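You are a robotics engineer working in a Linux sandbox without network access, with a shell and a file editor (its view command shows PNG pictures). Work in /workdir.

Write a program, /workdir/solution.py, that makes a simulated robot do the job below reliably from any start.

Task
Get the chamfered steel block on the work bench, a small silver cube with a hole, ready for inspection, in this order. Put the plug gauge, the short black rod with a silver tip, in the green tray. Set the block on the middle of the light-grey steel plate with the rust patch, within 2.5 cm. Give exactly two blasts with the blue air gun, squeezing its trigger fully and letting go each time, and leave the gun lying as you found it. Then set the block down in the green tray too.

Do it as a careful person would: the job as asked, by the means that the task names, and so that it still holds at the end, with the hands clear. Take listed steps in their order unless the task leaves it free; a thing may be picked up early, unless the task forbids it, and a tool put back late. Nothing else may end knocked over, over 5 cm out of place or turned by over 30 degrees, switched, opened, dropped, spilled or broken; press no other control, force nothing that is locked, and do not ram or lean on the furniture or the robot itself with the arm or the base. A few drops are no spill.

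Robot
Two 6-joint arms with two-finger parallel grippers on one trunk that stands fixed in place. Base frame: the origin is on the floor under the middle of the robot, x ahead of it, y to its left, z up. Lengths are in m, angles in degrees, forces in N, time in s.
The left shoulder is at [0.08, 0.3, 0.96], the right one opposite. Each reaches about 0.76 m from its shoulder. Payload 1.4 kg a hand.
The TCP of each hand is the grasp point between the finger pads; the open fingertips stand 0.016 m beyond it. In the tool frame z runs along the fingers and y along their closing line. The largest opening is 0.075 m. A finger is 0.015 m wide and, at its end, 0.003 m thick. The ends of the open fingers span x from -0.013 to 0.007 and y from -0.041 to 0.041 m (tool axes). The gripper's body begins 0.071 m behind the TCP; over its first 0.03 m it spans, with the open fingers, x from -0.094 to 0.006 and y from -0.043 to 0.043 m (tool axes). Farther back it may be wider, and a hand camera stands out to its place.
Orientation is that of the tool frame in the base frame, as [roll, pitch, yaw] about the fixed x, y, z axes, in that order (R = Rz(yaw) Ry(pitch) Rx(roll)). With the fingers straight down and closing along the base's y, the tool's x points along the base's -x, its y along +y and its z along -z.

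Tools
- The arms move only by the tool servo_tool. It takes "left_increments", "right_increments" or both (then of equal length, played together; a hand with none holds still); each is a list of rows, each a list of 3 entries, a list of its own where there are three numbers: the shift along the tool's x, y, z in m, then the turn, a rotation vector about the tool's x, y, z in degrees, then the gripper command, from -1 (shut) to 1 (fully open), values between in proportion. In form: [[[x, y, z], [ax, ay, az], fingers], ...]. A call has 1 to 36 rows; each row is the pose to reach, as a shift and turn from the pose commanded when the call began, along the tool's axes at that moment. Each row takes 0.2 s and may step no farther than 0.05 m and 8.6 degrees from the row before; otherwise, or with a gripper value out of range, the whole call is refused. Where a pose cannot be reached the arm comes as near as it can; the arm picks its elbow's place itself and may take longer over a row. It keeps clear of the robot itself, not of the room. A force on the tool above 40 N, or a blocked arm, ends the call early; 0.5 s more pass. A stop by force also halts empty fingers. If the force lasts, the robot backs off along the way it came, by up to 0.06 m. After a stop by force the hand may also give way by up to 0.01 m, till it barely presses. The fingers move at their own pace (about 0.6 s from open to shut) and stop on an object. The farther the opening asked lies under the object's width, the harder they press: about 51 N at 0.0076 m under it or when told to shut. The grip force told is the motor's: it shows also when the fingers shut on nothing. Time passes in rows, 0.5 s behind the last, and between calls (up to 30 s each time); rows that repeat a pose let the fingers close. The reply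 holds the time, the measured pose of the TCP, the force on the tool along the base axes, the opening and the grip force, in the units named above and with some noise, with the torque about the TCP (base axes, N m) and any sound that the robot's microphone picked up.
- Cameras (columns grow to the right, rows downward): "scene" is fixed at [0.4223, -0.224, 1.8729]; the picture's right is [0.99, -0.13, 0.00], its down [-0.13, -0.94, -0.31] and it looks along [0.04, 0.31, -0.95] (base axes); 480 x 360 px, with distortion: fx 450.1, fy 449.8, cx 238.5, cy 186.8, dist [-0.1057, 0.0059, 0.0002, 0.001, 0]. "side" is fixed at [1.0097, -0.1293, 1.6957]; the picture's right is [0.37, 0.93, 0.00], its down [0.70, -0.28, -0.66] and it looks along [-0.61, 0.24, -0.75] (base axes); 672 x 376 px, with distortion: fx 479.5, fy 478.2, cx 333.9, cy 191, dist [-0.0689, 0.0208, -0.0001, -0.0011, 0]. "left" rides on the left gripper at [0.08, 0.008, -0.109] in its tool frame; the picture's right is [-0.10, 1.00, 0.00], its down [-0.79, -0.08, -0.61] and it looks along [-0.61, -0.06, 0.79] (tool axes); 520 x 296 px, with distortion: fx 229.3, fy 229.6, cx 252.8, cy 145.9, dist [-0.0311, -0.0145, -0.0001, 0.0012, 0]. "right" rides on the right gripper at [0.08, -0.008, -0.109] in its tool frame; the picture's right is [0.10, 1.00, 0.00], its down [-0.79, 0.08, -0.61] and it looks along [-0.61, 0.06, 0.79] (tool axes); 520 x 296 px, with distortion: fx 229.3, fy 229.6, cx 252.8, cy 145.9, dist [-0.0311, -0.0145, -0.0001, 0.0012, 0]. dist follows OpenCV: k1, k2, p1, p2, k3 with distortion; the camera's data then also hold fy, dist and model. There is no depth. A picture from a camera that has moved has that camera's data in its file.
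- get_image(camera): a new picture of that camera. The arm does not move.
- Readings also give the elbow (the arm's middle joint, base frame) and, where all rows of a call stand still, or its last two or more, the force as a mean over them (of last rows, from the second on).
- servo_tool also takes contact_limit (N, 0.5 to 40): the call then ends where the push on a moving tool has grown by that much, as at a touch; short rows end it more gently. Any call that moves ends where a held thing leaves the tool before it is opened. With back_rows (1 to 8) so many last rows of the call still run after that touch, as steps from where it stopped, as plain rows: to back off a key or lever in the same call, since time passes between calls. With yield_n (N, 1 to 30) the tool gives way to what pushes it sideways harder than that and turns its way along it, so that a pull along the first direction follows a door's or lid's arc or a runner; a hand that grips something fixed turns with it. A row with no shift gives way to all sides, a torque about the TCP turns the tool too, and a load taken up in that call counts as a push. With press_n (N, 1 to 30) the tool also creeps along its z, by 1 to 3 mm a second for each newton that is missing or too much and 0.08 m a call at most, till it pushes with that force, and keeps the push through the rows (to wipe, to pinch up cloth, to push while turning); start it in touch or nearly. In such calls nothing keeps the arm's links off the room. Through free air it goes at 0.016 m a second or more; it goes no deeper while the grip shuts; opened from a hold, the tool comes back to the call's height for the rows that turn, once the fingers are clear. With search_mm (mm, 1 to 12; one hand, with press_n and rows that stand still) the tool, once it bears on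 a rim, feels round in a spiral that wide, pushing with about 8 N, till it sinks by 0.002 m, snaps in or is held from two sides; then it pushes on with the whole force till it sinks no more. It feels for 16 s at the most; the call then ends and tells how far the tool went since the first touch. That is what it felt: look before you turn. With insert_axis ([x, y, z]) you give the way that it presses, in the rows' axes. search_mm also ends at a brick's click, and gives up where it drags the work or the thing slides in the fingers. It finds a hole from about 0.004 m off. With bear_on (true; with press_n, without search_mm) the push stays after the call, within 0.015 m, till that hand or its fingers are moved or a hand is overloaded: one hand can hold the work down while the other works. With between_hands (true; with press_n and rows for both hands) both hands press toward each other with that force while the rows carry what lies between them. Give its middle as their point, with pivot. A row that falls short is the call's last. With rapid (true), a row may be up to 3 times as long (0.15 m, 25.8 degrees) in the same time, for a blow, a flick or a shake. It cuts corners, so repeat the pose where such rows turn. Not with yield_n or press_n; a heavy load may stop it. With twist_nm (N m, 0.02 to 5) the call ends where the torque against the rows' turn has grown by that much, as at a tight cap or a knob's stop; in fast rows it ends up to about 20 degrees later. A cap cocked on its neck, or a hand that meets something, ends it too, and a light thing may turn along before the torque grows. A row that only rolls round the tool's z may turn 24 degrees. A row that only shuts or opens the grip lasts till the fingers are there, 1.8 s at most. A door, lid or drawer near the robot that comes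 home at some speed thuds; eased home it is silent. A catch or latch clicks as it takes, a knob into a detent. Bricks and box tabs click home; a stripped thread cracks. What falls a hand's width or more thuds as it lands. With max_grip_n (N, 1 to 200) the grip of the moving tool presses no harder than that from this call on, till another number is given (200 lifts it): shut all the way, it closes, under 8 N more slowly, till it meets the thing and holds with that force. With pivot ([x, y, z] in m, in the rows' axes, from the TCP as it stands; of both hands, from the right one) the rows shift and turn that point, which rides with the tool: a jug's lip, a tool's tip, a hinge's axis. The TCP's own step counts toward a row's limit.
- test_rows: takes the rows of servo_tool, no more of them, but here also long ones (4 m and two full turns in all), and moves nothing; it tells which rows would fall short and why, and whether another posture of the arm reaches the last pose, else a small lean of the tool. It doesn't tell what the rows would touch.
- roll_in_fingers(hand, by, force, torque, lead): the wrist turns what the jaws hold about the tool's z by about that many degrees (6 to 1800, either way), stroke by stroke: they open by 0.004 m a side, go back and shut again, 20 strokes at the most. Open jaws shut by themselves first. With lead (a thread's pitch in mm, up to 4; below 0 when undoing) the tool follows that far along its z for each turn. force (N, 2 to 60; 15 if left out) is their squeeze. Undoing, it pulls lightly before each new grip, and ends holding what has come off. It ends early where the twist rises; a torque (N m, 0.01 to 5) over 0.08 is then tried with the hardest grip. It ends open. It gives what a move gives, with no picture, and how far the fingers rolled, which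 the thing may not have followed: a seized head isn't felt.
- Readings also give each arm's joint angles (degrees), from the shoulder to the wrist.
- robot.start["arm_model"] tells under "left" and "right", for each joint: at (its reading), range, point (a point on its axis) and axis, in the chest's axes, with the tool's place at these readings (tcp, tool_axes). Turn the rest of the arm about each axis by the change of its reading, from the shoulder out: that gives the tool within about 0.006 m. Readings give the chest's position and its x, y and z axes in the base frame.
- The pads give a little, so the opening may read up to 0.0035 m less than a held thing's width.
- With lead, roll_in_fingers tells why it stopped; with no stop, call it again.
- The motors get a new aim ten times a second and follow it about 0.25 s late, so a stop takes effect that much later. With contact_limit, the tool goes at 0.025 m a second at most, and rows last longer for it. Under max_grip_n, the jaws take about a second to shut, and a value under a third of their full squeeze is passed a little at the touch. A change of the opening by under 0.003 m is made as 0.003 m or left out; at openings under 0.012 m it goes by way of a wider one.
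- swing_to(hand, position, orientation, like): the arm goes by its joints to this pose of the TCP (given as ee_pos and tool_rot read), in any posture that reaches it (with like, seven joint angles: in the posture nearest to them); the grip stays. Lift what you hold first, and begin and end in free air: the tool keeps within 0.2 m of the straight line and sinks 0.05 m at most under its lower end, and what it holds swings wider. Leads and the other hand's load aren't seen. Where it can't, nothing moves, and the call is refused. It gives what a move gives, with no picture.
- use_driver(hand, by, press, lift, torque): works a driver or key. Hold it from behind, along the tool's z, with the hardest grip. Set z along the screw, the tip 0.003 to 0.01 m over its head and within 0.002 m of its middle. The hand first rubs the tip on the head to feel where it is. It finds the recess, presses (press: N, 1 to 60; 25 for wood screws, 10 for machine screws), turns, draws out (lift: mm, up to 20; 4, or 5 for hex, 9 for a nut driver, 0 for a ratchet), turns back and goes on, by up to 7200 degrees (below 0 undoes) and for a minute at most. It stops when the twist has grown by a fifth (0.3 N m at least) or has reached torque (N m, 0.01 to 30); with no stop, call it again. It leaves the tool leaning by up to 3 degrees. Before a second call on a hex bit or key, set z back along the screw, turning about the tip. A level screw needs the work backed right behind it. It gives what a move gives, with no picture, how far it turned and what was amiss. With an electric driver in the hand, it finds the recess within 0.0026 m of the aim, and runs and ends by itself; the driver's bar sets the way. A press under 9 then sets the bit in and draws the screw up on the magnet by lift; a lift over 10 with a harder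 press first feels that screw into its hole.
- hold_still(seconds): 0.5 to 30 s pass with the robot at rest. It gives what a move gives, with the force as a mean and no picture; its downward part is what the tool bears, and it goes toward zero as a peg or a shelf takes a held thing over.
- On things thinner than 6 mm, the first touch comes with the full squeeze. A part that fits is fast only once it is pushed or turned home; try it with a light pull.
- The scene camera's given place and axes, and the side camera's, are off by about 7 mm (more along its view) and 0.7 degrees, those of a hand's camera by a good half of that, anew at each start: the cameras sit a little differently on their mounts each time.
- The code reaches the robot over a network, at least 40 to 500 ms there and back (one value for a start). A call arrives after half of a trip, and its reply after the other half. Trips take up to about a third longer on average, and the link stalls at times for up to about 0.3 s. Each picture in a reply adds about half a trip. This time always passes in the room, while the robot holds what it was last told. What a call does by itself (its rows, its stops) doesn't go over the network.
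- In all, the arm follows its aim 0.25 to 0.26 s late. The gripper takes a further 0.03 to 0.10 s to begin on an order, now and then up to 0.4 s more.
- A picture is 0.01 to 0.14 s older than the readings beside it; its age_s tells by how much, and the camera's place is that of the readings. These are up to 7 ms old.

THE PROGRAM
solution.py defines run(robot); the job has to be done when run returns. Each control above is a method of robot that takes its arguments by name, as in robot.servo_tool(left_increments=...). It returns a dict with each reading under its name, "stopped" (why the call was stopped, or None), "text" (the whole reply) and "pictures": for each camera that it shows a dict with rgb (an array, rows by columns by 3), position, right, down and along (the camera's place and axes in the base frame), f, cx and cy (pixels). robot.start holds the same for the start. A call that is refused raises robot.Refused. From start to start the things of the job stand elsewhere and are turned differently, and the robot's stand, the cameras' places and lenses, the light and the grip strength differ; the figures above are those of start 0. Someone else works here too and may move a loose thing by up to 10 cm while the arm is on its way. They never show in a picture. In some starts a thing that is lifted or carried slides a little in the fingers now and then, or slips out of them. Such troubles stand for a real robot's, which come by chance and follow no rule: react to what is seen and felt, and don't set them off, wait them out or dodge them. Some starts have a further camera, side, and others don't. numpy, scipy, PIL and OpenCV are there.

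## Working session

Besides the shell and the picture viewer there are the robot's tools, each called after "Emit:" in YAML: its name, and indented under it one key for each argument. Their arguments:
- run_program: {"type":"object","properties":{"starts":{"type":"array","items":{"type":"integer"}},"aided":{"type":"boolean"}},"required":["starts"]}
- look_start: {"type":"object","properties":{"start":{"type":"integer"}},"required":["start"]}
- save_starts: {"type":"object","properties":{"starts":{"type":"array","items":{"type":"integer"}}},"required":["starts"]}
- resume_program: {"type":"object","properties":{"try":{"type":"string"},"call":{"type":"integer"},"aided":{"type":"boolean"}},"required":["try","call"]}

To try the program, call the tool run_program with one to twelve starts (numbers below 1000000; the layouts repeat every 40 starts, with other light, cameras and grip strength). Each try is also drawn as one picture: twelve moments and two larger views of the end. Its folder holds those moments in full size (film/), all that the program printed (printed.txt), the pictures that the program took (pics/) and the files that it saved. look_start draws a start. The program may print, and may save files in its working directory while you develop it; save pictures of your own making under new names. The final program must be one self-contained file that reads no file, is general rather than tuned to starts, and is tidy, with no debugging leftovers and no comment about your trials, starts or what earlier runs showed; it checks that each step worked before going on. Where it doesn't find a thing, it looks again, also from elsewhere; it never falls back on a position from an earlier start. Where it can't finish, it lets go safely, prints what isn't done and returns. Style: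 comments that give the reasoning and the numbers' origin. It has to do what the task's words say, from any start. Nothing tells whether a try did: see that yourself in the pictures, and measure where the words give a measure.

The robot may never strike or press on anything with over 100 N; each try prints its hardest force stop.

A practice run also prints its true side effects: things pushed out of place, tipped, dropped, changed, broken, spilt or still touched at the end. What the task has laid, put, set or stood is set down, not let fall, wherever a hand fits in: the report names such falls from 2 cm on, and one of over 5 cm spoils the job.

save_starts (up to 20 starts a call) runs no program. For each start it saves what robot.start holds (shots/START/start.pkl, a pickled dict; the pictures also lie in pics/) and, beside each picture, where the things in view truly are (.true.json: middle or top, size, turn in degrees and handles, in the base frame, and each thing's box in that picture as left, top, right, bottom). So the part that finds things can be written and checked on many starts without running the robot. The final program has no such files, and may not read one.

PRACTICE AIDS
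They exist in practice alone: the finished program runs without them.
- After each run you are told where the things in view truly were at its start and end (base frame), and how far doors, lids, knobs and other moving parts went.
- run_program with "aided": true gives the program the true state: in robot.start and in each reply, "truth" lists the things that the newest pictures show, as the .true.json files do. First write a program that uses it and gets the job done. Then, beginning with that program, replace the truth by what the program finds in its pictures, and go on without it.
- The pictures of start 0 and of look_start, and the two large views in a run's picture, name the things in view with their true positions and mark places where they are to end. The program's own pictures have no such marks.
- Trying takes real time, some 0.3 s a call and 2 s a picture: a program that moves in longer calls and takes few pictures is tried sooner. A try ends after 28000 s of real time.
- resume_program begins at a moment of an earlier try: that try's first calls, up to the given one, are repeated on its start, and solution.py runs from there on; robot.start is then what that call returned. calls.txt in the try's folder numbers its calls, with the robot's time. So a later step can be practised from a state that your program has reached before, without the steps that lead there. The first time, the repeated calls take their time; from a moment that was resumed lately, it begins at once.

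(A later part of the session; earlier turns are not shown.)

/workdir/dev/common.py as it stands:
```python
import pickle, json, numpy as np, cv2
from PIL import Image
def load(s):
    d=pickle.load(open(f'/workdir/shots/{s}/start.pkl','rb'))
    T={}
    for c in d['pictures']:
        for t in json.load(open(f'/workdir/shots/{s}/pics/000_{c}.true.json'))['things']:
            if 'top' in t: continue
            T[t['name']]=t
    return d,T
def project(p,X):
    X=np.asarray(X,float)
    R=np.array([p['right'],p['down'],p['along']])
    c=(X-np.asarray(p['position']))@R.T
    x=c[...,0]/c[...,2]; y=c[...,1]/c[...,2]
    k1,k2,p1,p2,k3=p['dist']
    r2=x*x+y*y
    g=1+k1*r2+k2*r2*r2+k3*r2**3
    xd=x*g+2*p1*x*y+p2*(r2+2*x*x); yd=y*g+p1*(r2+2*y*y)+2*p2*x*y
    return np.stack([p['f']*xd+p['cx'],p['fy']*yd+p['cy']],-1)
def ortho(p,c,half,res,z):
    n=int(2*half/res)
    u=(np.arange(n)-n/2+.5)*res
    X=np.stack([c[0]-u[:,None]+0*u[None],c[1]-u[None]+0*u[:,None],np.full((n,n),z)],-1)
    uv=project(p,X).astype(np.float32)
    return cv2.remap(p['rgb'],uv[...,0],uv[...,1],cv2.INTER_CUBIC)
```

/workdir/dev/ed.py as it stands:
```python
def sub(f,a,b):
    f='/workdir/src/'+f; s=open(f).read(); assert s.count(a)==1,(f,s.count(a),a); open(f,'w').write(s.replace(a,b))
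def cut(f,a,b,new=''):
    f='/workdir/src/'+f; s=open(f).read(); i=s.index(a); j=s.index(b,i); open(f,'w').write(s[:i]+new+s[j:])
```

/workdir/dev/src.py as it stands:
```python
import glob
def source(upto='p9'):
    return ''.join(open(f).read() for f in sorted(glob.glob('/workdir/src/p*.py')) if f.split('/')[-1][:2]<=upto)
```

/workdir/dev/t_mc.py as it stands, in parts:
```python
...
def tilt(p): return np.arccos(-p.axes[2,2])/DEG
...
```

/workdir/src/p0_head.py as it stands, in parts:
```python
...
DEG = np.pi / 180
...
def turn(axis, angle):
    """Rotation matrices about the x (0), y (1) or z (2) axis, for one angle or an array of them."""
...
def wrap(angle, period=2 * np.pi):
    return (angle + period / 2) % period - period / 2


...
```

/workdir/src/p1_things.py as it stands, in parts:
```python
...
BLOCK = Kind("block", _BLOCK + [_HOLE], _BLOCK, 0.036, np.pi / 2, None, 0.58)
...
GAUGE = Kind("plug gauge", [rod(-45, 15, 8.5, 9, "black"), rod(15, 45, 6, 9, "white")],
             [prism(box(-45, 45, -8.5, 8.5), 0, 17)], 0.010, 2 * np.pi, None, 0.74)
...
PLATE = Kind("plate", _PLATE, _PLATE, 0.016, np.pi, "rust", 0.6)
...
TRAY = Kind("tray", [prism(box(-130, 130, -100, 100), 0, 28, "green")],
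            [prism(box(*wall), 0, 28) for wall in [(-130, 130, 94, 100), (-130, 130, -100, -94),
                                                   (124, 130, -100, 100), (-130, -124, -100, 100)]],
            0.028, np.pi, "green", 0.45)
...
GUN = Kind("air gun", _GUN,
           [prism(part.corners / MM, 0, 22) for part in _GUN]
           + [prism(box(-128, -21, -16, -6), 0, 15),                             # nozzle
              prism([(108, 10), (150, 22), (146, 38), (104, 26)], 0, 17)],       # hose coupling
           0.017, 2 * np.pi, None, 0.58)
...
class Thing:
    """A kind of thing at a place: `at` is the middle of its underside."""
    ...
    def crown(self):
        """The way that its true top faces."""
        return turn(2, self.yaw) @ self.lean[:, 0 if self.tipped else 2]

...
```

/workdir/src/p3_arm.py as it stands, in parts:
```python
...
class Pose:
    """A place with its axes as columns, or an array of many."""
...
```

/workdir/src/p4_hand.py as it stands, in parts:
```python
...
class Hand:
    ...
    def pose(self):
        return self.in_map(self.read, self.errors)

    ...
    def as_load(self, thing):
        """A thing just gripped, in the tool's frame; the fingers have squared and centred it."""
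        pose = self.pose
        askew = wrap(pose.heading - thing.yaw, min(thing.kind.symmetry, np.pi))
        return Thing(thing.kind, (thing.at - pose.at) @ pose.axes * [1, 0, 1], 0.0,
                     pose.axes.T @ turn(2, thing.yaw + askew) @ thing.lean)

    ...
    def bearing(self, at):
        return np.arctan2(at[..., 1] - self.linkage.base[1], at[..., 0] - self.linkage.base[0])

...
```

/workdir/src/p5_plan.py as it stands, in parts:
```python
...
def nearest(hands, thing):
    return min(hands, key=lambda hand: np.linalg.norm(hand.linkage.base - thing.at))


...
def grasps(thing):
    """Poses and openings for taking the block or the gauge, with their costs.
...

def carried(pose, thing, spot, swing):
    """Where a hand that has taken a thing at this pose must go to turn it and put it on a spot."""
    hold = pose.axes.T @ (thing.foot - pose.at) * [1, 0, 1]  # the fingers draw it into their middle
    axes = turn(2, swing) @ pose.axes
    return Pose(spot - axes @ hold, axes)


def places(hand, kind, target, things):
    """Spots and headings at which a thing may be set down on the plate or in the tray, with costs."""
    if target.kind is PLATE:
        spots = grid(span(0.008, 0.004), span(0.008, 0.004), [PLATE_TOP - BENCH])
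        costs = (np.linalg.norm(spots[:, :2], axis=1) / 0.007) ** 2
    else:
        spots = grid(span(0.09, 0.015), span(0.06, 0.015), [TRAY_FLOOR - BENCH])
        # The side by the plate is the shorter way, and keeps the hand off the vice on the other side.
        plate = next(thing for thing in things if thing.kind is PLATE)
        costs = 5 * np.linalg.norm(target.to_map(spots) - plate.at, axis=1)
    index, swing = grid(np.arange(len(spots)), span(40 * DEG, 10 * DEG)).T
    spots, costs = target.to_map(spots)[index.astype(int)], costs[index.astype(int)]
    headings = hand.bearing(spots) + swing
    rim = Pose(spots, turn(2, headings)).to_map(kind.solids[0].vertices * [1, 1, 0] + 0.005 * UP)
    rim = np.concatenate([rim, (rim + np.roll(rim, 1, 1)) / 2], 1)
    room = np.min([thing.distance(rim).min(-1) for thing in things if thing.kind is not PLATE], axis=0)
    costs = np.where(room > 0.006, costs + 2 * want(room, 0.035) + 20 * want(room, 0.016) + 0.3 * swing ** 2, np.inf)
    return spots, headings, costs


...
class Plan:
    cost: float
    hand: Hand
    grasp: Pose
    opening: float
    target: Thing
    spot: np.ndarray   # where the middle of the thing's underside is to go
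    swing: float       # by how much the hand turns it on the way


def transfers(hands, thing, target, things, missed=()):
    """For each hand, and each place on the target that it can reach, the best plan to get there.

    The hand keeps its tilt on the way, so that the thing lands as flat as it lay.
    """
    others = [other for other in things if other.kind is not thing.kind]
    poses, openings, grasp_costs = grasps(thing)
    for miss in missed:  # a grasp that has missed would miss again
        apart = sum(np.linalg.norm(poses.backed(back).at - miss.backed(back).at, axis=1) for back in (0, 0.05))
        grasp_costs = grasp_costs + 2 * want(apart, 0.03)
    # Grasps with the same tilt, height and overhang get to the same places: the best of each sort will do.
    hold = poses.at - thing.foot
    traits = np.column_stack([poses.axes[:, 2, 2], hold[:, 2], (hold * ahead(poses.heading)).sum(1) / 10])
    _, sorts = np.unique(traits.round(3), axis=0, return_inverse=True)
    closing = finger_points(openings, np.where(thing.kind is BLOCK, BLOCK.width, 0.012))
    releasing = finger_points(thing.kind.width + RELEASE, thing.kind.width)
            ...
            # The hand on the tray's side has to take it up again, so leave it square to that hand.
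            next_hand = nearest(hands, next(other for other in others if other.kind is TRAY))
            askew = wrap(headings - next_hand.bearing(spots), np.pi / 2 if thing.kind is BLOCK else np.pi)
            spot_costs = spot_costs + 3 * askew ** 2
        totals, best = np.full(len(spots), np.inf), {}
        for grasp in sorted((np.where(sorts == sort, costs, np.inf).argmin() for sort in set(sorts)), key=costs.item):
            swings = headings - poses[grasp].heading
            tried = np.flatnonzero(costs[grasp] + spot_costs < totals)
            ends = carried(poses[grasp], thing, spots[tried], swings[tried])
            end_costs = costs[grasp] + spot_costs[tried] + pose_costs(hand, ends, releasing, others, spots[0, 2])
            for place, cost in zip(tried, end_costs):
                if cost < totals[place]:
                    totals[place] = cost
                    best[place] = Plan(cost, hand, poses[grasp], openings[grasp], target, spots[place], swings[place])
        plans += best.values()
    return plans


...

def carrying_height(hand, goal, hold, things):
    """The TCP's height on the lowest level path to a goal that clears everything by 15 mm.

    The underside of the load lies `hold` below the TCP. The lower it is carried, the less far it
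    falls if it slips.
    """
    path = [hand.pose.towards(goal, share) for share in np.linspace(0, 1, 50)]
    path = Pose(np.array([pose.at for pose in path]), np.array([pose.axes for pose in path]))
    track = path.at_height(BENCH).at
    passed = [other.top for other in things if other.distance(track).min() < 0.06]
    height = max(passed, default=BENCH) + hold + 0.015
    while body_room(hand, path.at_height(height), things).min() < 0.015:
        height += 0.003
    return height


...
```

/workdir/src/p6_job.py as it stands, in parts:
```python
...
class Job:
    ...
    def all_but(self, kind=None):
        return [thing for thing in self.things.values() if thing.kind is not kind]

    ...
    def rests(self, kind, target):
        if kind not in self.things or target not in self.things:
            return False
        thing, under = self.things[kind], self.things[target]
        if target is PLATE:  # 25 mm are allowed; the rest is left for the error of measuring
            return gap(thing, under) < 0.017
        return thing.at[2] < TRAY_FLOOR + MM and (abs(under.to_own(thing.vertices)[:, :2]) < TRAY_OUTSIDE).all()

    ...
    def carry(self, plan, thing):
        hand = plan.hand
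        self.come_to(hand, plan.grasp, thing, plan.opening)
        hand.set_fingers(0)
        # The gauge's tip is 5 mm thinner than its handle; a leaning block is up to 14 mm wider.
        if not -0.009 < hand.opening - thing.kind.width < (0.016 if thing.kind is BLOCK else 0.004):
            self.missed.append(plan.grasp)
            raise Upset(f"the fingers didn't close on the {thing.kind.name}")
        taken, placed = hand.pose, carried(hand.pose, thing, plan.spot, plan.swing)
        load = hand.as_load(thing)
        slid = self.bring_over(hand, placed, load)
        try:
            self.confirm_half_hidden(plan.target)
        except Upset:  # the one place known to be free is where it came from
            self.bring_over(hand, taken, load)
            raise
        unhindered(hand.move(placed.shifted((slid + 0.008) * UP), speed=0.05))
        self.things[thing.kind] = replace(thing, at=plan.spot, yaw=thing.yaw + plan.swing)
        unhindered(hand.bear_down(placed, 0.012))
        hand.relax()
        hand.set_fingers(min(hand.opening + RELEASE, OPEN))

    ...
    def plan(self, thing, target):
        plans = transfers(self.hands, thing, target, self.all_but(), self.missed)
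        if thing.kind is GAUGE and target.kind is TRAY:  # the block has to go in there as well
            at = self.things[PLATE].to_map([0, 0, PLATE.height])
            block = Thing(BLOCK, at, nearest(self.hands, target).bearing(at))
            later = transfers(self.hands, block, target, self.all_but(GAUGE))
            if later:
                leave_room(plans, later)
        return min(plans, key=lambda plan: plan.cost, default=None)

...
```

```bash
cd /workdir/dev; cat > /tmp/e8.py <<'EOF'
from ed import *
cut('p5_plan.py','def carried(','def places(','''def carried(pose, thing, spot, swing, pitch):
    """Where a hand that has taken a thing at this pose must go to put it on a spot, if it swings
    round the vertical on the way, and pitches about its closing line to a steeper tilt."""
    corners = (thing.vertices - pose.at) @ pose.axes
    corners[:, 1] -= corners[:, 1].mean()  # the fingers draw it into their middle
    axes = pose.axes @ turn(1, pitch)
    corners = corners @ axes.T
    return Pose(spot - turn(2, swing) @ [*corners.mean(0)[:2], corners[:, 2].min()], turn(2, swing) @ axes)


''')
sub('p5_plan.py','''    swing: float       # by how much the hand turns it on the way
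''','''    swing: float
    pitch: float
''')
sub('p5_plan.py','''def transfers(hands, thing, target, things, missed=()):
    """For each hand, and each place on the target that it can reach, the best plan to get there.

    The hand keeps its tilt on the way, so that the thing lands as flat as it lay.
    """
    others = [other for other in things if other.kind is not thing.kind]
    poses, openings, grasp_costs = grasps(thing)
''','''def transfers(hands, thing, target, things, missed=(), pitch=0.0):
    """For each hand, and each place on the target that it can reach, the best plan to get there.

    Without a pitch the thing lands as flat as it lay. With one, it is a block to be stood up.
    """
    others = [other for other in things if other.kind is not thing.kind]
    poses, openings, grasp_costs = grasps(thing)
    if pitch:  # let go at a lean of less than 49 degrees, its diagonal's slope, it tips onto its underside
        lean = np.arccos((thing.crown @ poses.axes * (poses.axes[:, 2] @ turn(1, pitch))).sum(1))
        fit = lean < 38 * DEG
        poses, openings, grasp_costs = poses[fit], openings[fit], (grasp_costs + (lean / (20 * DEG)) ** 2)[fit]
''')
sub('p5_plan.py','spots[tried], swings[tried])','spots[tried], swings[tried], pitch)')
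sub('p5_plan.py','''                    best[place] = Plan(cost, hand, poses[grasp], openings[grasp], target, spots[place], swings[place])
''','''                    best[place] = Plan(cost, hand, poses[grasp], openings[grasp], target,
                                       spots[place], swings[place], pitch)
''')
sub('p5_plan.py','''def carrying_height(''','''def rightings(hands, block, plate, tray, things, missed):
    """Plans for a block on its side: a flat hand takes it from its top, and sets it down steeply.
    If no hand can, it is first turned on the plate so that its top faces the hand by the tray."""
    plans = [plan for target in (plate, tray) for pitch in np.array([30, 42, 54, 66]) * DEG
             for plan in transfers(hands, block, target, things, missed, pitch)]
    if not plans:
        plans = transfers(hands, block, plate, things, missed)
        for plan in plans:
            plan.cost += 20 * abs(wrap(block.yaw + plan.swing + np.pi - nearest(hands, tray).bearing(plan.spot)))
    return plans


def carrying_height(''')
sub('p6_job.py','carried(hand.pose, thing, plan.spot, plan.swing)','carried(hand.pose, thing, plan.spot, plan.swing, plan.pitch)')
sub('p6_job.py','''        plans = transfers(self.hands, thing, target, self.all_but(), self.missed)
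''','''        if thing.tipped:
            plans = rightings(self.hands, thing, self.things[PLATE], self.things[TRAY], self.all_but(), self.missed)
        else:
            plans = transfers(self.hands, thing, target, self.all_but(), self.missed)
''')
sub('p6_job.py','''        if kind not in self.things or target not in self.things:
''','''        if kind not in self.things or target not in self.things or self.things[kind].tipped:
''')
sub('p4_hand.py','''                     pose.axes.T @ turn(2, thing.yaw + askew) @ thing.lean)''','''                     pose.axes.T @ turn(2, thing.yaw + askew) @ thing.lean, thing.tipped)''')
EOF
PYTHONPATH=. python3 /tmp/e8.py; cat > t_right.py <<'EOF'
"""offline: sequences of plans for fallen blocks"""
import sys,pickle,time
from multiprocessing import Pool
from src import source
exec(source('p9'))
from common import load
N={'steel plate':(PLATE,90),'green tray':(TRAY,0),'air blow gun':(GUN,-2),'plug gauge':(GAUGE,180),'chamfered steel block':(BLOCK,0)}
class Rb: pass
def seq(j,b):
    o=[]
    for _ in range(5):
        j.things[BLOCK]=b; p=j.plan(b,j.things[TRAY])
        if not p: return ' '.join(o+['NONE'])
        t=np.arccos(-p.grasp.axes[2,2])/DEG
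        if p.pitch:
            c=p.grasp.axes@turn(1,p.pitch)@p.grasp.axes.T@b.crown
            return ' '.join(o+[f"{p.hand.side[0]}>{p.target.kind.name[0]} c{p.cost:.0f} {t:.0f}-{p.pitch/DEG:.0f} r{np.arccos(c[2])/DEG:.0f}"])
        o.append(f"({p.hand.side[0]}{wrap(p.swing)/DEG:.0f})")
        b=Thing(BLOCK,p.spot,p.grasp.heading+p.swing+np.round((b.yaw-p.grasp.heading)/(np.pi/2))*np.pi/2,tipped=True)
    return ' '.join(o+['LOOP'])
def one(a):
    d,f,ths=a; s=int(d.split('start')[-1])%40
    st,T=load(s); rb=Rb(); rb.start=st; j=Job(rb); K={k.name:k for k in Job.KINDS}
    j.things={K[n]:Thing(K[n],at,yaw,lean,tp) for n,at,yaw,lean,tp in ths}
    b=j.things[BLOCK]; t0=time.time(); r=seq(j,b)
    return f"{s}/{f} T{np.arccos(b.crown[2])/DEG:.0f} dir{wrap(b.yaw)/DEG:.0f} z{b.at[2]*1000:.0f}: {r} [{time.time()-t0:.0f}s]"
print('\n'.join(Pool(2).map(one,pickle.load(open('fallen.pkl','rb')))))
EOF
time python3 t_right.py
```

```text
0/04 T90 dir84 z904: (l61) l>t c6 58-54 r36 [5s]
13/07 T90 dir-88 z900: (r-97) l>t c6 58-54 r36 [7s]
2/07 T90 dir78 z904: (l21) (r51) (l-1) (l0) (l0) LOOP [11s]
2/08 T90 dir59 z916: (l41) (r51) (l-1) (l0) (l0) LOOP [11s]
2/10 T51 dir93 z919: l>t c5 58-30 r21 [2s]
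2/15 T90 dir61 z904: (l38) (r51) (l-1) (l0) (l0) LOOP [11s]
26/07 T90 dir154 z904: l>t c9 58-54 r36 [2s]
26/08 T90 dir142 z916: l>t c9 58-54 r37 [3s]
26/13 T90 dir87 z904: (r51) l>t c9 58-54 r37 [5s]
9/17 T90 dir79 z904: (l19) (r46) (l4) (l0) (l0) LOOP [16s]
0/04 T90 dir-32 z916: (r-63) (l-69) l>t c6 58-54 r36 [9s]
13/04 T90 dir-80 z900: (r-97) l>t c6 58-54 r36 [7s]
2/09 T66 dir-121 z911: (r-76) (l-21) (l0) (l0) (l0) LOOP [16s]
2/12 T90 dir-157 z904: (l-54) (l0) (l0) (l0) (l0) LOOP [16s]
21/09 T53 dir-92 z912: (r-88) (l-21) (l0) (l0) (l0) LOOP [14s]
21/15 T90 dir98 z904: (r48) (l-11) (l0) (l0) (l0) LOOP [15s]
26/04 T59 dir-90 z909: r>p c4 55-30 r29 [4s]
26/05 T90 dir-25 z904: (r-78) (l-66) l>t c8 58-54 r36 [8s]
26/06 T90 dir-38 z916: (r-64) (l-66) l>t c8 58-54 r36 [8s]
31/05 T63 dir-85 z910: (r-18) (l-57) (r-33) (l-17) (l0) LOOP [10s]
31/08 T90 dir-9 z904: (l-68) (r-33) (l-57) (r-33) (l-17) LOOP [9s]
31/11 T90 dir-32 z916: (r-71) (l-57) (r-33) (l-17) (l0) LOOP [10s]
31/13 T90 dir-2 z911: (l86) (r47) (l3) (l0) (l0) LOOP [9s]
real	1m45.236s
user	3m22.783s
sys	0m2.689s
```

```bash
cd /workdir; ls; ls src dev; wc -l src/*; diff -rq src dev/src_bak5
```

```text
dev
pics
runs
shots
solution.py
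src
start0
dev:
a.txt
avg.py
b.txt
build.py
cases.pkl
common.py
drop.py
e.py
ed.py
exp1.py
exp2.py
exp3.py
exp4.py
exp5.py
exp_lib.py
f1.py
f2.py
f3.py
f4.py
fallen.pkl
fing.pkl
g1.py
gap.py
gun.py
held.py
kin.py
lib0.py
log.py
mkcases.py
mont.py
moved.py
noblow.py
o.png
o2.png
r1.py
r2.py
r3.py
reach.py
reg.py
rep.py
rim.py
sheet.py
sheet0.png
sheet12.png
sheet24.png
sheet36.png
src.py
src_bak1
src_bak2
src_bak3
src_bak4
src_bak5
survey.py
survey.txt
t_case.py
t_feas.py
t_find.py
t_first.py
t_gap.py
t_gauge.py
t_hand.py
t_hyp.py
t_l4.py
t_load.py
t_load2.py
t_look.py
t_look2.py
t_mc.py
t_plan.py
t_reach.py
t_reg.py
t_right.py
t_seq.py
t_side.py
t_tilt.py
tab.py
tw.pkl
z.py

src:
p0_head.py
p1_things.py
p2_see.py
p3_arm.py
p4_hand.py
p5_plan.py
p6_job.py
   64 src/p0_head.py
  154 src/p1_things.py
  239 src/p2_see.py
  121 src/p3_arm.py
  311 src/p4_hand.py
  298 src/p5_plan.py
  369 src/p6_job.py
 1556 total
Files src/p1_things.py and dev/src_bak5/p1_things.py differ
Files src/p2_see.py and dev/src_bak5/p2_see.py differ
Files src/p4_hand.py and dev/src_bak5/p4_hand.py differ
Files src/p5_plan.py and dev/src_bak5/p5_plan.py differ
Files src/p6_job.py and dev/src_bak5/p6_job.py differ
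```

```bash
cd /workdir; cat src/p0_head.py src/p1*.py src/p2*.py
```

```text
"""Get the steel block ready for inspection.

Order of work: plug gauge into the tray, block onto the plate, two blasts of the air gun,
block into the tray.

The fixed scene camera serves as the map: every thing is found in it by its outline. The arms'
readings are off by several degrees, so each hand finds out where it truly is by matching the
bench's grain in its own camera with that map. All planning is done in the map's frame.
Lengths are in m and angles in radians, unless a name or a comment says otherwise.
"""
import copy
import re
from contextlib import suppress
from dataclasses import dataclass, field, replace
from functools import partial

import cv2
import numpy as np
from scipy.spatial.transform import Rotation

MM = 0.001
DEG = np.pi / 180
UP = np.array([0.0, 0.0, 1.0])

# Height of the bench top. It only fixes the plane of the map: the hands measure their own height
# above the real surface with their cameras.
BENCH = 0.900


class Unfinished(Exception):
    """The job can't be carried on; the message says why."""


def turn(axis, angle):
    """Rotation matrices about the x (0), y (1) or z (2) axis, for one angle or an array of them."""
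    angle = np.asarray(angle, float)
    i, j = (axis + 1) % 3, (axis + 2) % 3
    matrix = np.zeros(angle.shape + (3, 3))
    matrix[..., axis, axis] = 1
    matrix[..., i, i] = matrix[..., j, j] = np.cos(angle)
    matrix[..., j, i] = np.sin(angle)
    matrix[..., i, j] = -np.sin(angle)
    return matrix


def wrap(angle, period=2 * np.pi):
    return (angle + period / 2) % period - period / 2


def rotation_vector(matrix):
    return Rotation.from_matrix(matrix).as_rotvec()


def grid(*axes):
    """All combinations of the axes' values, one to a row."""
    return np.stack(np.meshgrid(*axes, indexing="ij"), -1).reshape(-1, len(axes))


def span(half, step):
    """Evenly spaced values from -half to half, with 0 among them."""
    count = int(round(half / step))
    return np.arange(-count, count + 1) * step


# ---------------------------------------------------------------------------------------------
# The things of the job, as sets of convex solids
# ---------------------------------------------------------------------------------------------

@dataclass
class Part:
    """A convex solid; `look` names the colour that sets it off from its surroundings."""
    corners: np.ndarray   # its plan, anticlockwise
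    top: float
    vertices: np.ndarray
    look: str


def prism(corners_mm, bottom_mm, top_mm, look=None):
    """The vertices are the top corners, then the bottom ones."""
    vertices = np.array([(x, y, z) for z in (top_mm, bottom_mm) for x, y in corners_mm]) * MM
    return Part(np.array(corners_mm) * MM, top_mm * MM, vertices, look)


def rod(x0, x1, radius, axis_height, look):
    ring = np.arange(8) * np.pi / 4
    vertices = np.array([(x, radius * np.cos(a), axis_height + radius * np.sin(a)) for x in (x0, x1) for a in ring])
    return Part(np.array(box(x0, x1, -radius, radius)) * MM, (axis_height + radius) * MM, vertices * MM, look)


def box(x0, x1, y0, y1):
    return [(x0, y0), (x1, y0), (x1, y1), (x0, y1)]


@dataclass(eq=False)
class Kind:
    name: str
    parts: list       # what a camera sees of it
    solids: list      # what a hand must keep clear of
    height: float     # level of the outline that is seen from above
    symmetry: float   # it looks the same after this turn
    colour: str       # colour of its middle, if that tells it from other things
    least: float      # outline score below which it counts as not found

    @property
    def width(self):
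        return 2 * self.solids[0].corners[:, 1].max()


# Sizes in mm, measured in rectified camera pictures.
_BLOCK = [prism(box(-21, 21, -21, 21), 0, 36, "any")]
_HOLE = prism([(7 * np.cos(a), 7 * np.sin(a)) for a in np.arange(8) * np.pi / 4], 36, 36, "dark")
BLOCK = Kind("block", _BLOCK + [_HOLE], _BLOCK, 0.036, np.pi / 2, None, 0.58)
# Fallen on its side, the block is narrower and shows no large hole. Its true top then faces +x.
_TIPPED = [prism(box(-18, 18, -21, 21), 0, 42, "any")]
TIPPED = replace(BLOCK, parts=_TIPPED, solids=_TIPPED, height=0.042, symmetry=np.pi)

GAUGE = Kind("plug gauge", [rod(-45, 15, 8.5, 9, "black"), rod(15, 45, 6, 9, "white")],
             [prism(box(-45, 45, -8.5, 8.5), 0, 17)], 0.010, 2 * np.pi, None, 0.74)

_PLATE = [prism(box(-70, 70, -50, 50), 0, 16, "any")]
PLATE = Kind("plate", _PLATE, _PLATE, 0.016, np.pi, "rust", 0.6)
PLATE_TOP = BENCH + 0.016

TRAY = Kind("tray", [prism(box(-130, 130, -100, 100), 0, 28, "green")],
            [prism(box(*wall), 0, 28) for wall in [(-130, 130, 94, 100), (-130, 130, -100, -94),
                                                   (124, 130, -100, 100), (-130, -124, -100, 100)]],
            0.028, np.pi, "green", 0.45)
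TRAY_FLOOR = BENCH + 0.004
TRAY_OUTSIDE = np.array([0.130, 0.100])

# The gun lies on its side. Its origin is the trigger's hinge, with the nozzle along -x.
_GUN = [prism([(-21, -25), (48, -26), (25, -3), (-22, -2)], 3, 19, "blue"),      # barrel
        prism([(48, -27), (111, 4), (101, 26), (25, -3)], 3, 19, "blue"),        # handle
        prism([(4, -2), (64, 33), (60, 39), (25, 19), (-1, 1)], 4, 16, "blue")]  # trigger
GUN = Kind("air gun", _GUN,
           [prism(part.corners / MM, 0, 22) for part in _GUN]
           + [prism(box(-128, -21, -16, -6), 0, 15),                             # nozzle
              prism([(108, 10), (150, 22), (146, 38), (104, 26)], 0, 17)],       # hose coupling
           0.017, 2 * np.pi, None, 0.58)


@dataclass
class Thing:
    """A kind of thing at a place: `at` is the middle of its underside."""
    kind: Kind
    at: np.ndarray
    yaw: float
    lean: np.ndarray = field(default_factory=lambda: np.eye(3))  # if it has fallen onto an edge
    tipped: bool = False
    score: float = 0.0

    @property
    def shape(self):
        return TIPPED if self.tipped else self.kind

    def to_map(self, points):
        return self.at + np.asarray(points, float) @ (turn(2, self.yaw) @ self.lean).T

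    def to_own(self, points):
        return (np.asarray(points, float) - self.at) @ (turn(2, self.yaw) @ self.lean)

    @property
    def crown(self):
        """The way that its true top faces."""
        return turn(2, self.yaw) @ self.lean[:, 0 if self.tipped else 2]

    @property
    def vertices(self):
        return self.to_map(np.vstack([part.vertices for part in self.shape.solids]))

    @property
    def top(self):
        return self.vertices[:, 2].max()

    @property
    def foot(self):
        """Under its middle, level with its lowest corner."""
        return np.array([*self.vertices.mean(0)[:2], self.vertices[:, 2].min()])

    def distance(self, points):
        """Distance of points from its solids (negative inside; a little short near corners)."""
        own = self.to_own(points)
        nearest = np.inf
        for part in self.shape.solids:
            side = np.roll(part.corners, -1, 0) - part.corners
            normals = side[:, ::-1] * [1, -1] / np.linalg.norm(side, axis=1)[:, None]
            beside = (own[..., :2] @ normals.T - (part.corners * normals).sum(1)).max(-1)
            above = own[..., 2] - part.top
            outside = np.hypot(np.maximum(beside, 0), np.maximum(above, 0))
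            nearest = np.minimum(nearest, outside + np.minimum(np.maximum(beside, above), 0))
        return nearest


def gap(first, second):
    """Level distance between two things' middles."""
    return float(np.linalg.norm((first.at - second.at)[:2]))


def rested(thing, supports):
    """The block or the gauge at the height and lean at which its middle lies lowest."""
    if thing.kind is BLOCK:  # the underside is taken 3 mm smaller, as its place is known no better
        underside = grid(*[span(half, half / 4) for half in thing.shape.solids[0].corners.max(0) - 0.003], [0])
        slopes = grid(span(0.8, 0.05), span(0.8, 0.05), [0])
    else:
        underside, slopes = grid(span(0.042, 0.003), [0], [0]), grid(span(0.6, 0.02), [0], [0])
    points = Thing(thing.kind, np.array([*thing.at[:2], BENCH]), thing.yaw).to_map(underside)
    ground = np.full(len(points), BENCH)
    for support in supports:
        if support.kind is TRAY:
            ground[(abs(support.to_own(points)[:, :2]) < TRAY_OUTSIDE).all(1)] = TRAY_FLOOR
    for support in supports:
        ground = np.where(support.distance(points) <= 0, np.maximum(ground, support.top), ground)
    heights = (ground - slopes @ underside.T).max(1)
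    best = (heights + MM * np.linalg.norm(slopes, axis=1)).argmin()
    lean = turn(1, -np.arctan(slopes[best, 0])) @ turn(0, np.arctan(slopes[best, 1]))
    return replace(thing, at=np.array([*thing.at[:2], heights[best]]), lean=lean)


# ---------------------------------------------------------------------------------------------
# Seeing
# ---------------------------------------------------------------------------------------------

def pick_pixels(image, pixels):
    """Bilinear values of an image at an array of (column, row); 0 outside it."""
    flat = pixels.reshape(-1, pixels.shape[-2], 2).astype(np.float32)
    return cv2.remap(image, flat, None, cv2.INTER_LINEAR).reshape(pixels.shape[:-1] + image.shape[2:])


def log_colours(rgb, blur):
    """Differences of these are ratios, which exposure and a colour cast leave alone.
    The 12 levels added keep the noise of dark pixels down."""
    return np.log(cv2.GaussianBlur(rgb.astype(np.float32), (0, 0), blur) + 12)


def colour_maps(rgb, blur):
    red, green, blue = np.moveaxis(log_colours(rgb, blur), 2, 0)
    light = (red + green + blue) / 3
    # A lit facet of the black gauge can be as bright as what it lies on, and its shadow is
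    # darker still. But bench, rust and paint are all tinted, while the gauge is plain grey.
    tinted = 5 * np.hypot(red - green, blue - green)
    return {"light": light, "dark": -light, "white": light - tinted, "black": -light / 2 - tinted,
            "blue": blue - red, "green": green - (red + blue) / 2, "rust": red - green}


def edge_fields(rgb, blur=0.8):
    """For each look, a field of vectors that point into it and reach length 1 at a clear edge.

    Bare steel may be brighter or darker than the bench. Its field, "any", holds the gradient
    with its angle doubled, which is the same for both.
    """
    slope = {look: cv2.Sobel(image, cv2.CV_32F, 1, 0) / 8 + 1j * cv2.Sobel(image, cv2.CV_32F, 0, 1) / 8
             for look, image in colour_maps(rgb, blur).items()}
    # Slopes per pixel of 0.04 in brightness and 0.02 in colour stand out from grain and noise.
    fields = {look: g / np.hypot(abs(g), 0.02 if look in ("blue", "green") else 0.04) for look, g in slope.items()}
    light, blue = slope["light"], 2 * slope["blue"]
    fields["any"] = (light ** 2 + blue ** 2) / (abs(light) ** 2 + abs(blue) ** 2 + 0.04 ** 2)
    return {look: np.dstack([f.real, f.imag]).astype(np.float32) for look, f in fields.items()}


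def field_direction(look, inward):
    """What the field of this look shows at an edge with these inward normals (complex numbers)."""
    inward = inward / np.maximum(abs(inward), 1e-9)
    direction = inward ** 2 if look == "any" else inward
    return np.stack([direction.real, direction.imag], -1)


class View:
    """A picture with its camera: `axes` has the columns right, down and along."""

    def __init__(self, picture):
        self.rgb = picture["rgb"]
        self.position = np.array(picture["position"], float)
        self.axes = Rotation.from_matrix(
            np.array([picture["right"], picture["down"], picture["along"]]).T).as_matrix()
        self.lens = np.array([[picture["f"], 0, picture["cx"]],
                              [0, picture.get("fy", picture["f"]), picture["cy"]], [0, 0, 1]])
        self.distortion = np.array(picture.get("dist", np.zeros(5)), float)
        self.grey = np.log(self.rgb.astype(np.float32).mean(2) + 10)
        self.fields = edge_fields(self.rgb)
        self.clear = np.ones(self.rgb.shape[:2], np.uint8)  # 0 where the robot itself is in the way

    def placed(self, position, axes):
        view = copy.copy(self)
        view.position, view.axes = position, axes
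        return view

    def project(self, points):
        local = (points - self.position) @ self.axes
        depth = np.maximum(local[..., 2], 1e-3)
        x, y = np.clip(local[..., 0] / depth, -4, 4), np.clip(local[..., 1] / depth, -4, 4)
        k1, k2, p1, p2, k3 = self.distortion
        r2 = np.minimum(x * x + y * y, 2.2)  # the polynomial folds back outside the picture
        radial = 1 + r2 * (k1 + r2 * (k2 + r2 * k3))
        bent = np.stack([x * radial + 2 * p1 * x * y + p2 * (r2 + 2 * x * x),
                         y * radial + p1 * (r2 + 2 * y * y) + 2 * p2 * x * y], -1)
        return bent * np.diag(self.lens)[:2] + self.lens[:2, 2]

    def rays(self):
        """The direction of every pixel, in the camera's own axes."""
        rows, columns = self.rgb.shape[:2]
        pixels = grid(np.arange(rows), np.arange(columns))[:, None, ::-1].astype(np.float32)
        flat = cv2.undistortPoints(pixels, self.lens, self.distortion).reshape(rows, columns, 2)
        return np.dstack([flat, np.ones((rows, columns))])

    def cover(self, mask, points, margin):
        """Clear in a mask the outline of a convex solid, with a margin in pixels."""
        if ((points - self.position) @ self.axes[:, 2]).max() > 0:
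            hull = cv2.convexHull(np.round(self.project(points)).astype(np.int32))
            cv2.fillConvexPoly(mask, hull, 0)
            cv2.polylines(mask, [hull], True, 0, 2 * margin + 1)

    def silhouette(self, thing, margin=0):
        mask = np.ones_like(self.clear)
        for part in thing.shape.parts:
            self.cover(mask, thing.to_map(part.vertices), margin)
        return mask == 0


class Backdrop:
    """The scene without one thing, pieced together from the pictures so far.

    Black on a dark bench or steel on steel has a faint outline, but it still differs from what
    was there before.
    """

    def __init__(self, view, thing):
        self.colours = log_colours(view.rgb, 0.8)
        self.hidden = view.silhouette(thing, 3)  # here it still shows the thing itself

    def update(self, view, thing):
        free = ~view.silhouette(thing, 3)
        self.colours[free] = log_colours(view.rgb, 0.8)[free]
        self.hidden &= ~free

    def presence(self, view):
        """For each pixel, from 0 to 1: may the thing be there? Noise alone stays under 6 %."""
        change = log_colours(view.rgb, 0.8) - self.colours
        changed = np.clip((abs(change - np.median(change, axis=(0, 1))).max(2) - 0.06) / 0.1, 0, 1)
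        return np.where(self.hidden, 1 - changed, changed).astype(np.float32) * view.clear


def outline(view, thing):
    """The edges of a thing that this view should show.

    For each part: its look, points along the edges, and the field's direction expected there.
    """
    edges = []
    for part in thing.shape.parts:
        vertices = thing.to_map(part.vertices)
        pixels = view.project(vertices).astype(np.float32)
        ring = cv2.convexHull(pixels, returnPoints=False).ravel()
        sides = list(zip(ring, np.roll(ring, -1)))
        if part.look == "any":  # steel shows the whole rim of its top face, too
            count = len(part.corners)
            sides += [(i, (i + 1) % count) for i in range(count)
                      if (i, (i + 1) % count) not in sides and ((i + 1) % count, i) not in sides]
        points, inward = [], []
        for i, j in sides:
            along = complex(*(pixels[j] - pixels[i]))
            count = int(np.clip(abs(along) / 2, 1, 16))
            share = (np.arange(count)[:, None] + 0.5) / count
            points.append(vertices[i] + share * (vertices[j] - vertices[i]))
            inward += [1j * along] * count
        edges.append((part.look, np.vstack(points), field_direction(part.look, np.array(inward))))
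    return edges


def outline_scores(view, thing, shifts):
    """How well the picture bears out the outline (1 at best) for each shift of the thing."""
    total, weight = 0.0, 0.0
    for look, points, direction in outline(view, thing):
        pixels = view.project(points + shifts[:, None])
        seen = pick_pixels(view.clear, pixels)
        agreement = ((pick_pixels(view.fields[look], pixels) * direction).sum(-1) * seen).sum(1)
        # Up to a third of an outline may be hidden without loss. The root gives a small part,
        # such as the block's hole, more say than its length alone would.
        part_weight = np.sqrt(len(points))
        total += part_weight * agreement / np.maximum(seen.sum(1), len(points) * 2 / 3)
        weight += part_weight
    return total / weight


def two_toned(view, gauge):
    """From 0 to 1: is the tip brighter than the handle? On the gauge it is so by a factor of 1.6
    or more (0.5 in the logarithm), while a hose or a vice's bar is much the same all along."""
    handle, tip = [pick_pixels(view.grey, view.project(gauge.to_map(grid(along, span(0.002, 0.002), [0.012])))).mean()
                   for along in (np.linspace(-0.04, 0.01, 8), np.linspace(0.02, 0.04, 5))]
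    return float(np.clip((tip - handle) / 0.5, 0, 1))


def likeness(view, fit):
    """A fit's score, corrected for what is easily mistaken: a plain outline is the easier one to match."""
    return fit.score * (two_toned(view, fit) if fit.kind is GAUGE else 1) - 0.03 * fit.tipped


def best_fit(view, thing, reach, step, turns):
    """The best pose on a grid round the thing's present one."""
    shifts = grid(span(reach, step), span(reach, step), [0])
    fits = []
    for yaw in thing.yaw + np.asarray(turns):
        scores = outline_scores(view, replace(thing, yaw=yaw), shifts)
        best = scores.argmax()
        fits.append(replace(thing, at=thing.at + shifts[best], yaw=yaw, score=float(scores[best])))
    return max(fits, key=lambda fit: fit.score)


def refine(view, thing):
    """Climb to the nearest pose that fits better than all round it."""
    for _ in range(3):
        before, thing = thing, best_fit(view, thing, 0.009, 0.0015, span(6 * DEG, 2 * DEG))
        if gap(before, thing) < 0.006 and abs(before.yaw - thing.yaw) < 3 * DEG:
            break
    return best_fit(view, thing, 0.002, 0.0005, span(2 * DEG, 0.5 * DEG))


# The searched area is what the arms can reach, with room for half a tray round it.
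SEARCH_CELL = 0.0025
SEARCH_X = np.arange(0.25, 1.00, SEARCH_CELL)
SEARCH_Y = np.arange(-0.60, 0.60, SEARCH_CELL)


def likely_places(view, kind, bonus, count=6):
    """Poses worth a closer look: the view is laid flat and the outline slid over it at each turn.
    `bonus` is a picture of what is to be added to the score of a thing at each pixel."""
    plane = grid(SEARCH_X, SEARCH_Y, [BENCH + kind.height]).reshape(len(SEARCH_X), len(SEARCH_Y), 3)
    pixels = view.project(plane)
    flat = pick_pixels(view.rgb, pixels)
    seen = cv2.erode(pick_pixels(view.clear, pixels), np.ones((7, 7)))
    fields = {look: cv2.split(vectors * seen[..., None]) for look, vectors in edge_fields(flat, 1.0).items()}
    half = int(max(np.linalg.norm(part.corners, axis=1).max() for part in kind.parts) / SEARCH_CELL) + 2
    best = np.full(plane.shape[:2], -1.0)
    best_yaw = np.zeros_like(best)
    # One step of the turn moves the far end of the outline by less than two cells.
    for yaw in np.linspace(0, kind.symmetry, int(kind.symmetry * half / 1.8), endpoint=False):
        score = 0
        for part in kind.parts:
            corners = (part.corners @ turn(2, yaw)[:2, :2].T / SEARCH_CELL + half)[:, ::-1]
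            kernel = np.zeros((2 * half + 1, 2 * half + 1, 2), np.float32)
            for start, end in zip(corners, np.roll(corners, -1, 0)):
                direction = field_direction(part.look, np.array(-1j * complex(*(end - start))))
                cv2.line(kernel, np.round(start).astype(int), np.round(end).astype(int), direction.tolist())
            kernel /= np.linalg.norm(kernel, axis=2).sum() * len(kind.parts)
            for component, weights in zip(fields[part.look], cv2.split(kernel)):
                score = score + cv2.filter2D(component, -1, weights, borderType=cv2.BORDER_CONSTANT)
        best_yaw[score > best] = yaw
        best = np.maximum(best, score)
    if kind.colour:
        # Rust and green paint lie about 0.15 above the bench's level in their maps.
        tint = colour_maps(flat, 1.0)[kind.colour]
        tinted = np.clip((tint - np.median(tint[seen > 0])) / 0.15, 0, 1)
        best *= np.minimum(3 * cv2.GaussianBlur(tinted, (0, 0), half / 4), 1)
    best += cv2.GaussianBlur(pick_pixels(bonus, pixels), (0, 0), 2)
    peaks = np.argwhere(best == cv2.dilate(best, np.ones((11, 11))))
    peaks = sorted(peaks, key=lambda peak: -best[tuple(peak)])[:1 if kind.colour else count]
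    return [Thing(kind, np.array([SEARCH_X[i], SEARCH_Y[j], BENCH]), best_yaw[i, j]) for i, j in peaks]
```

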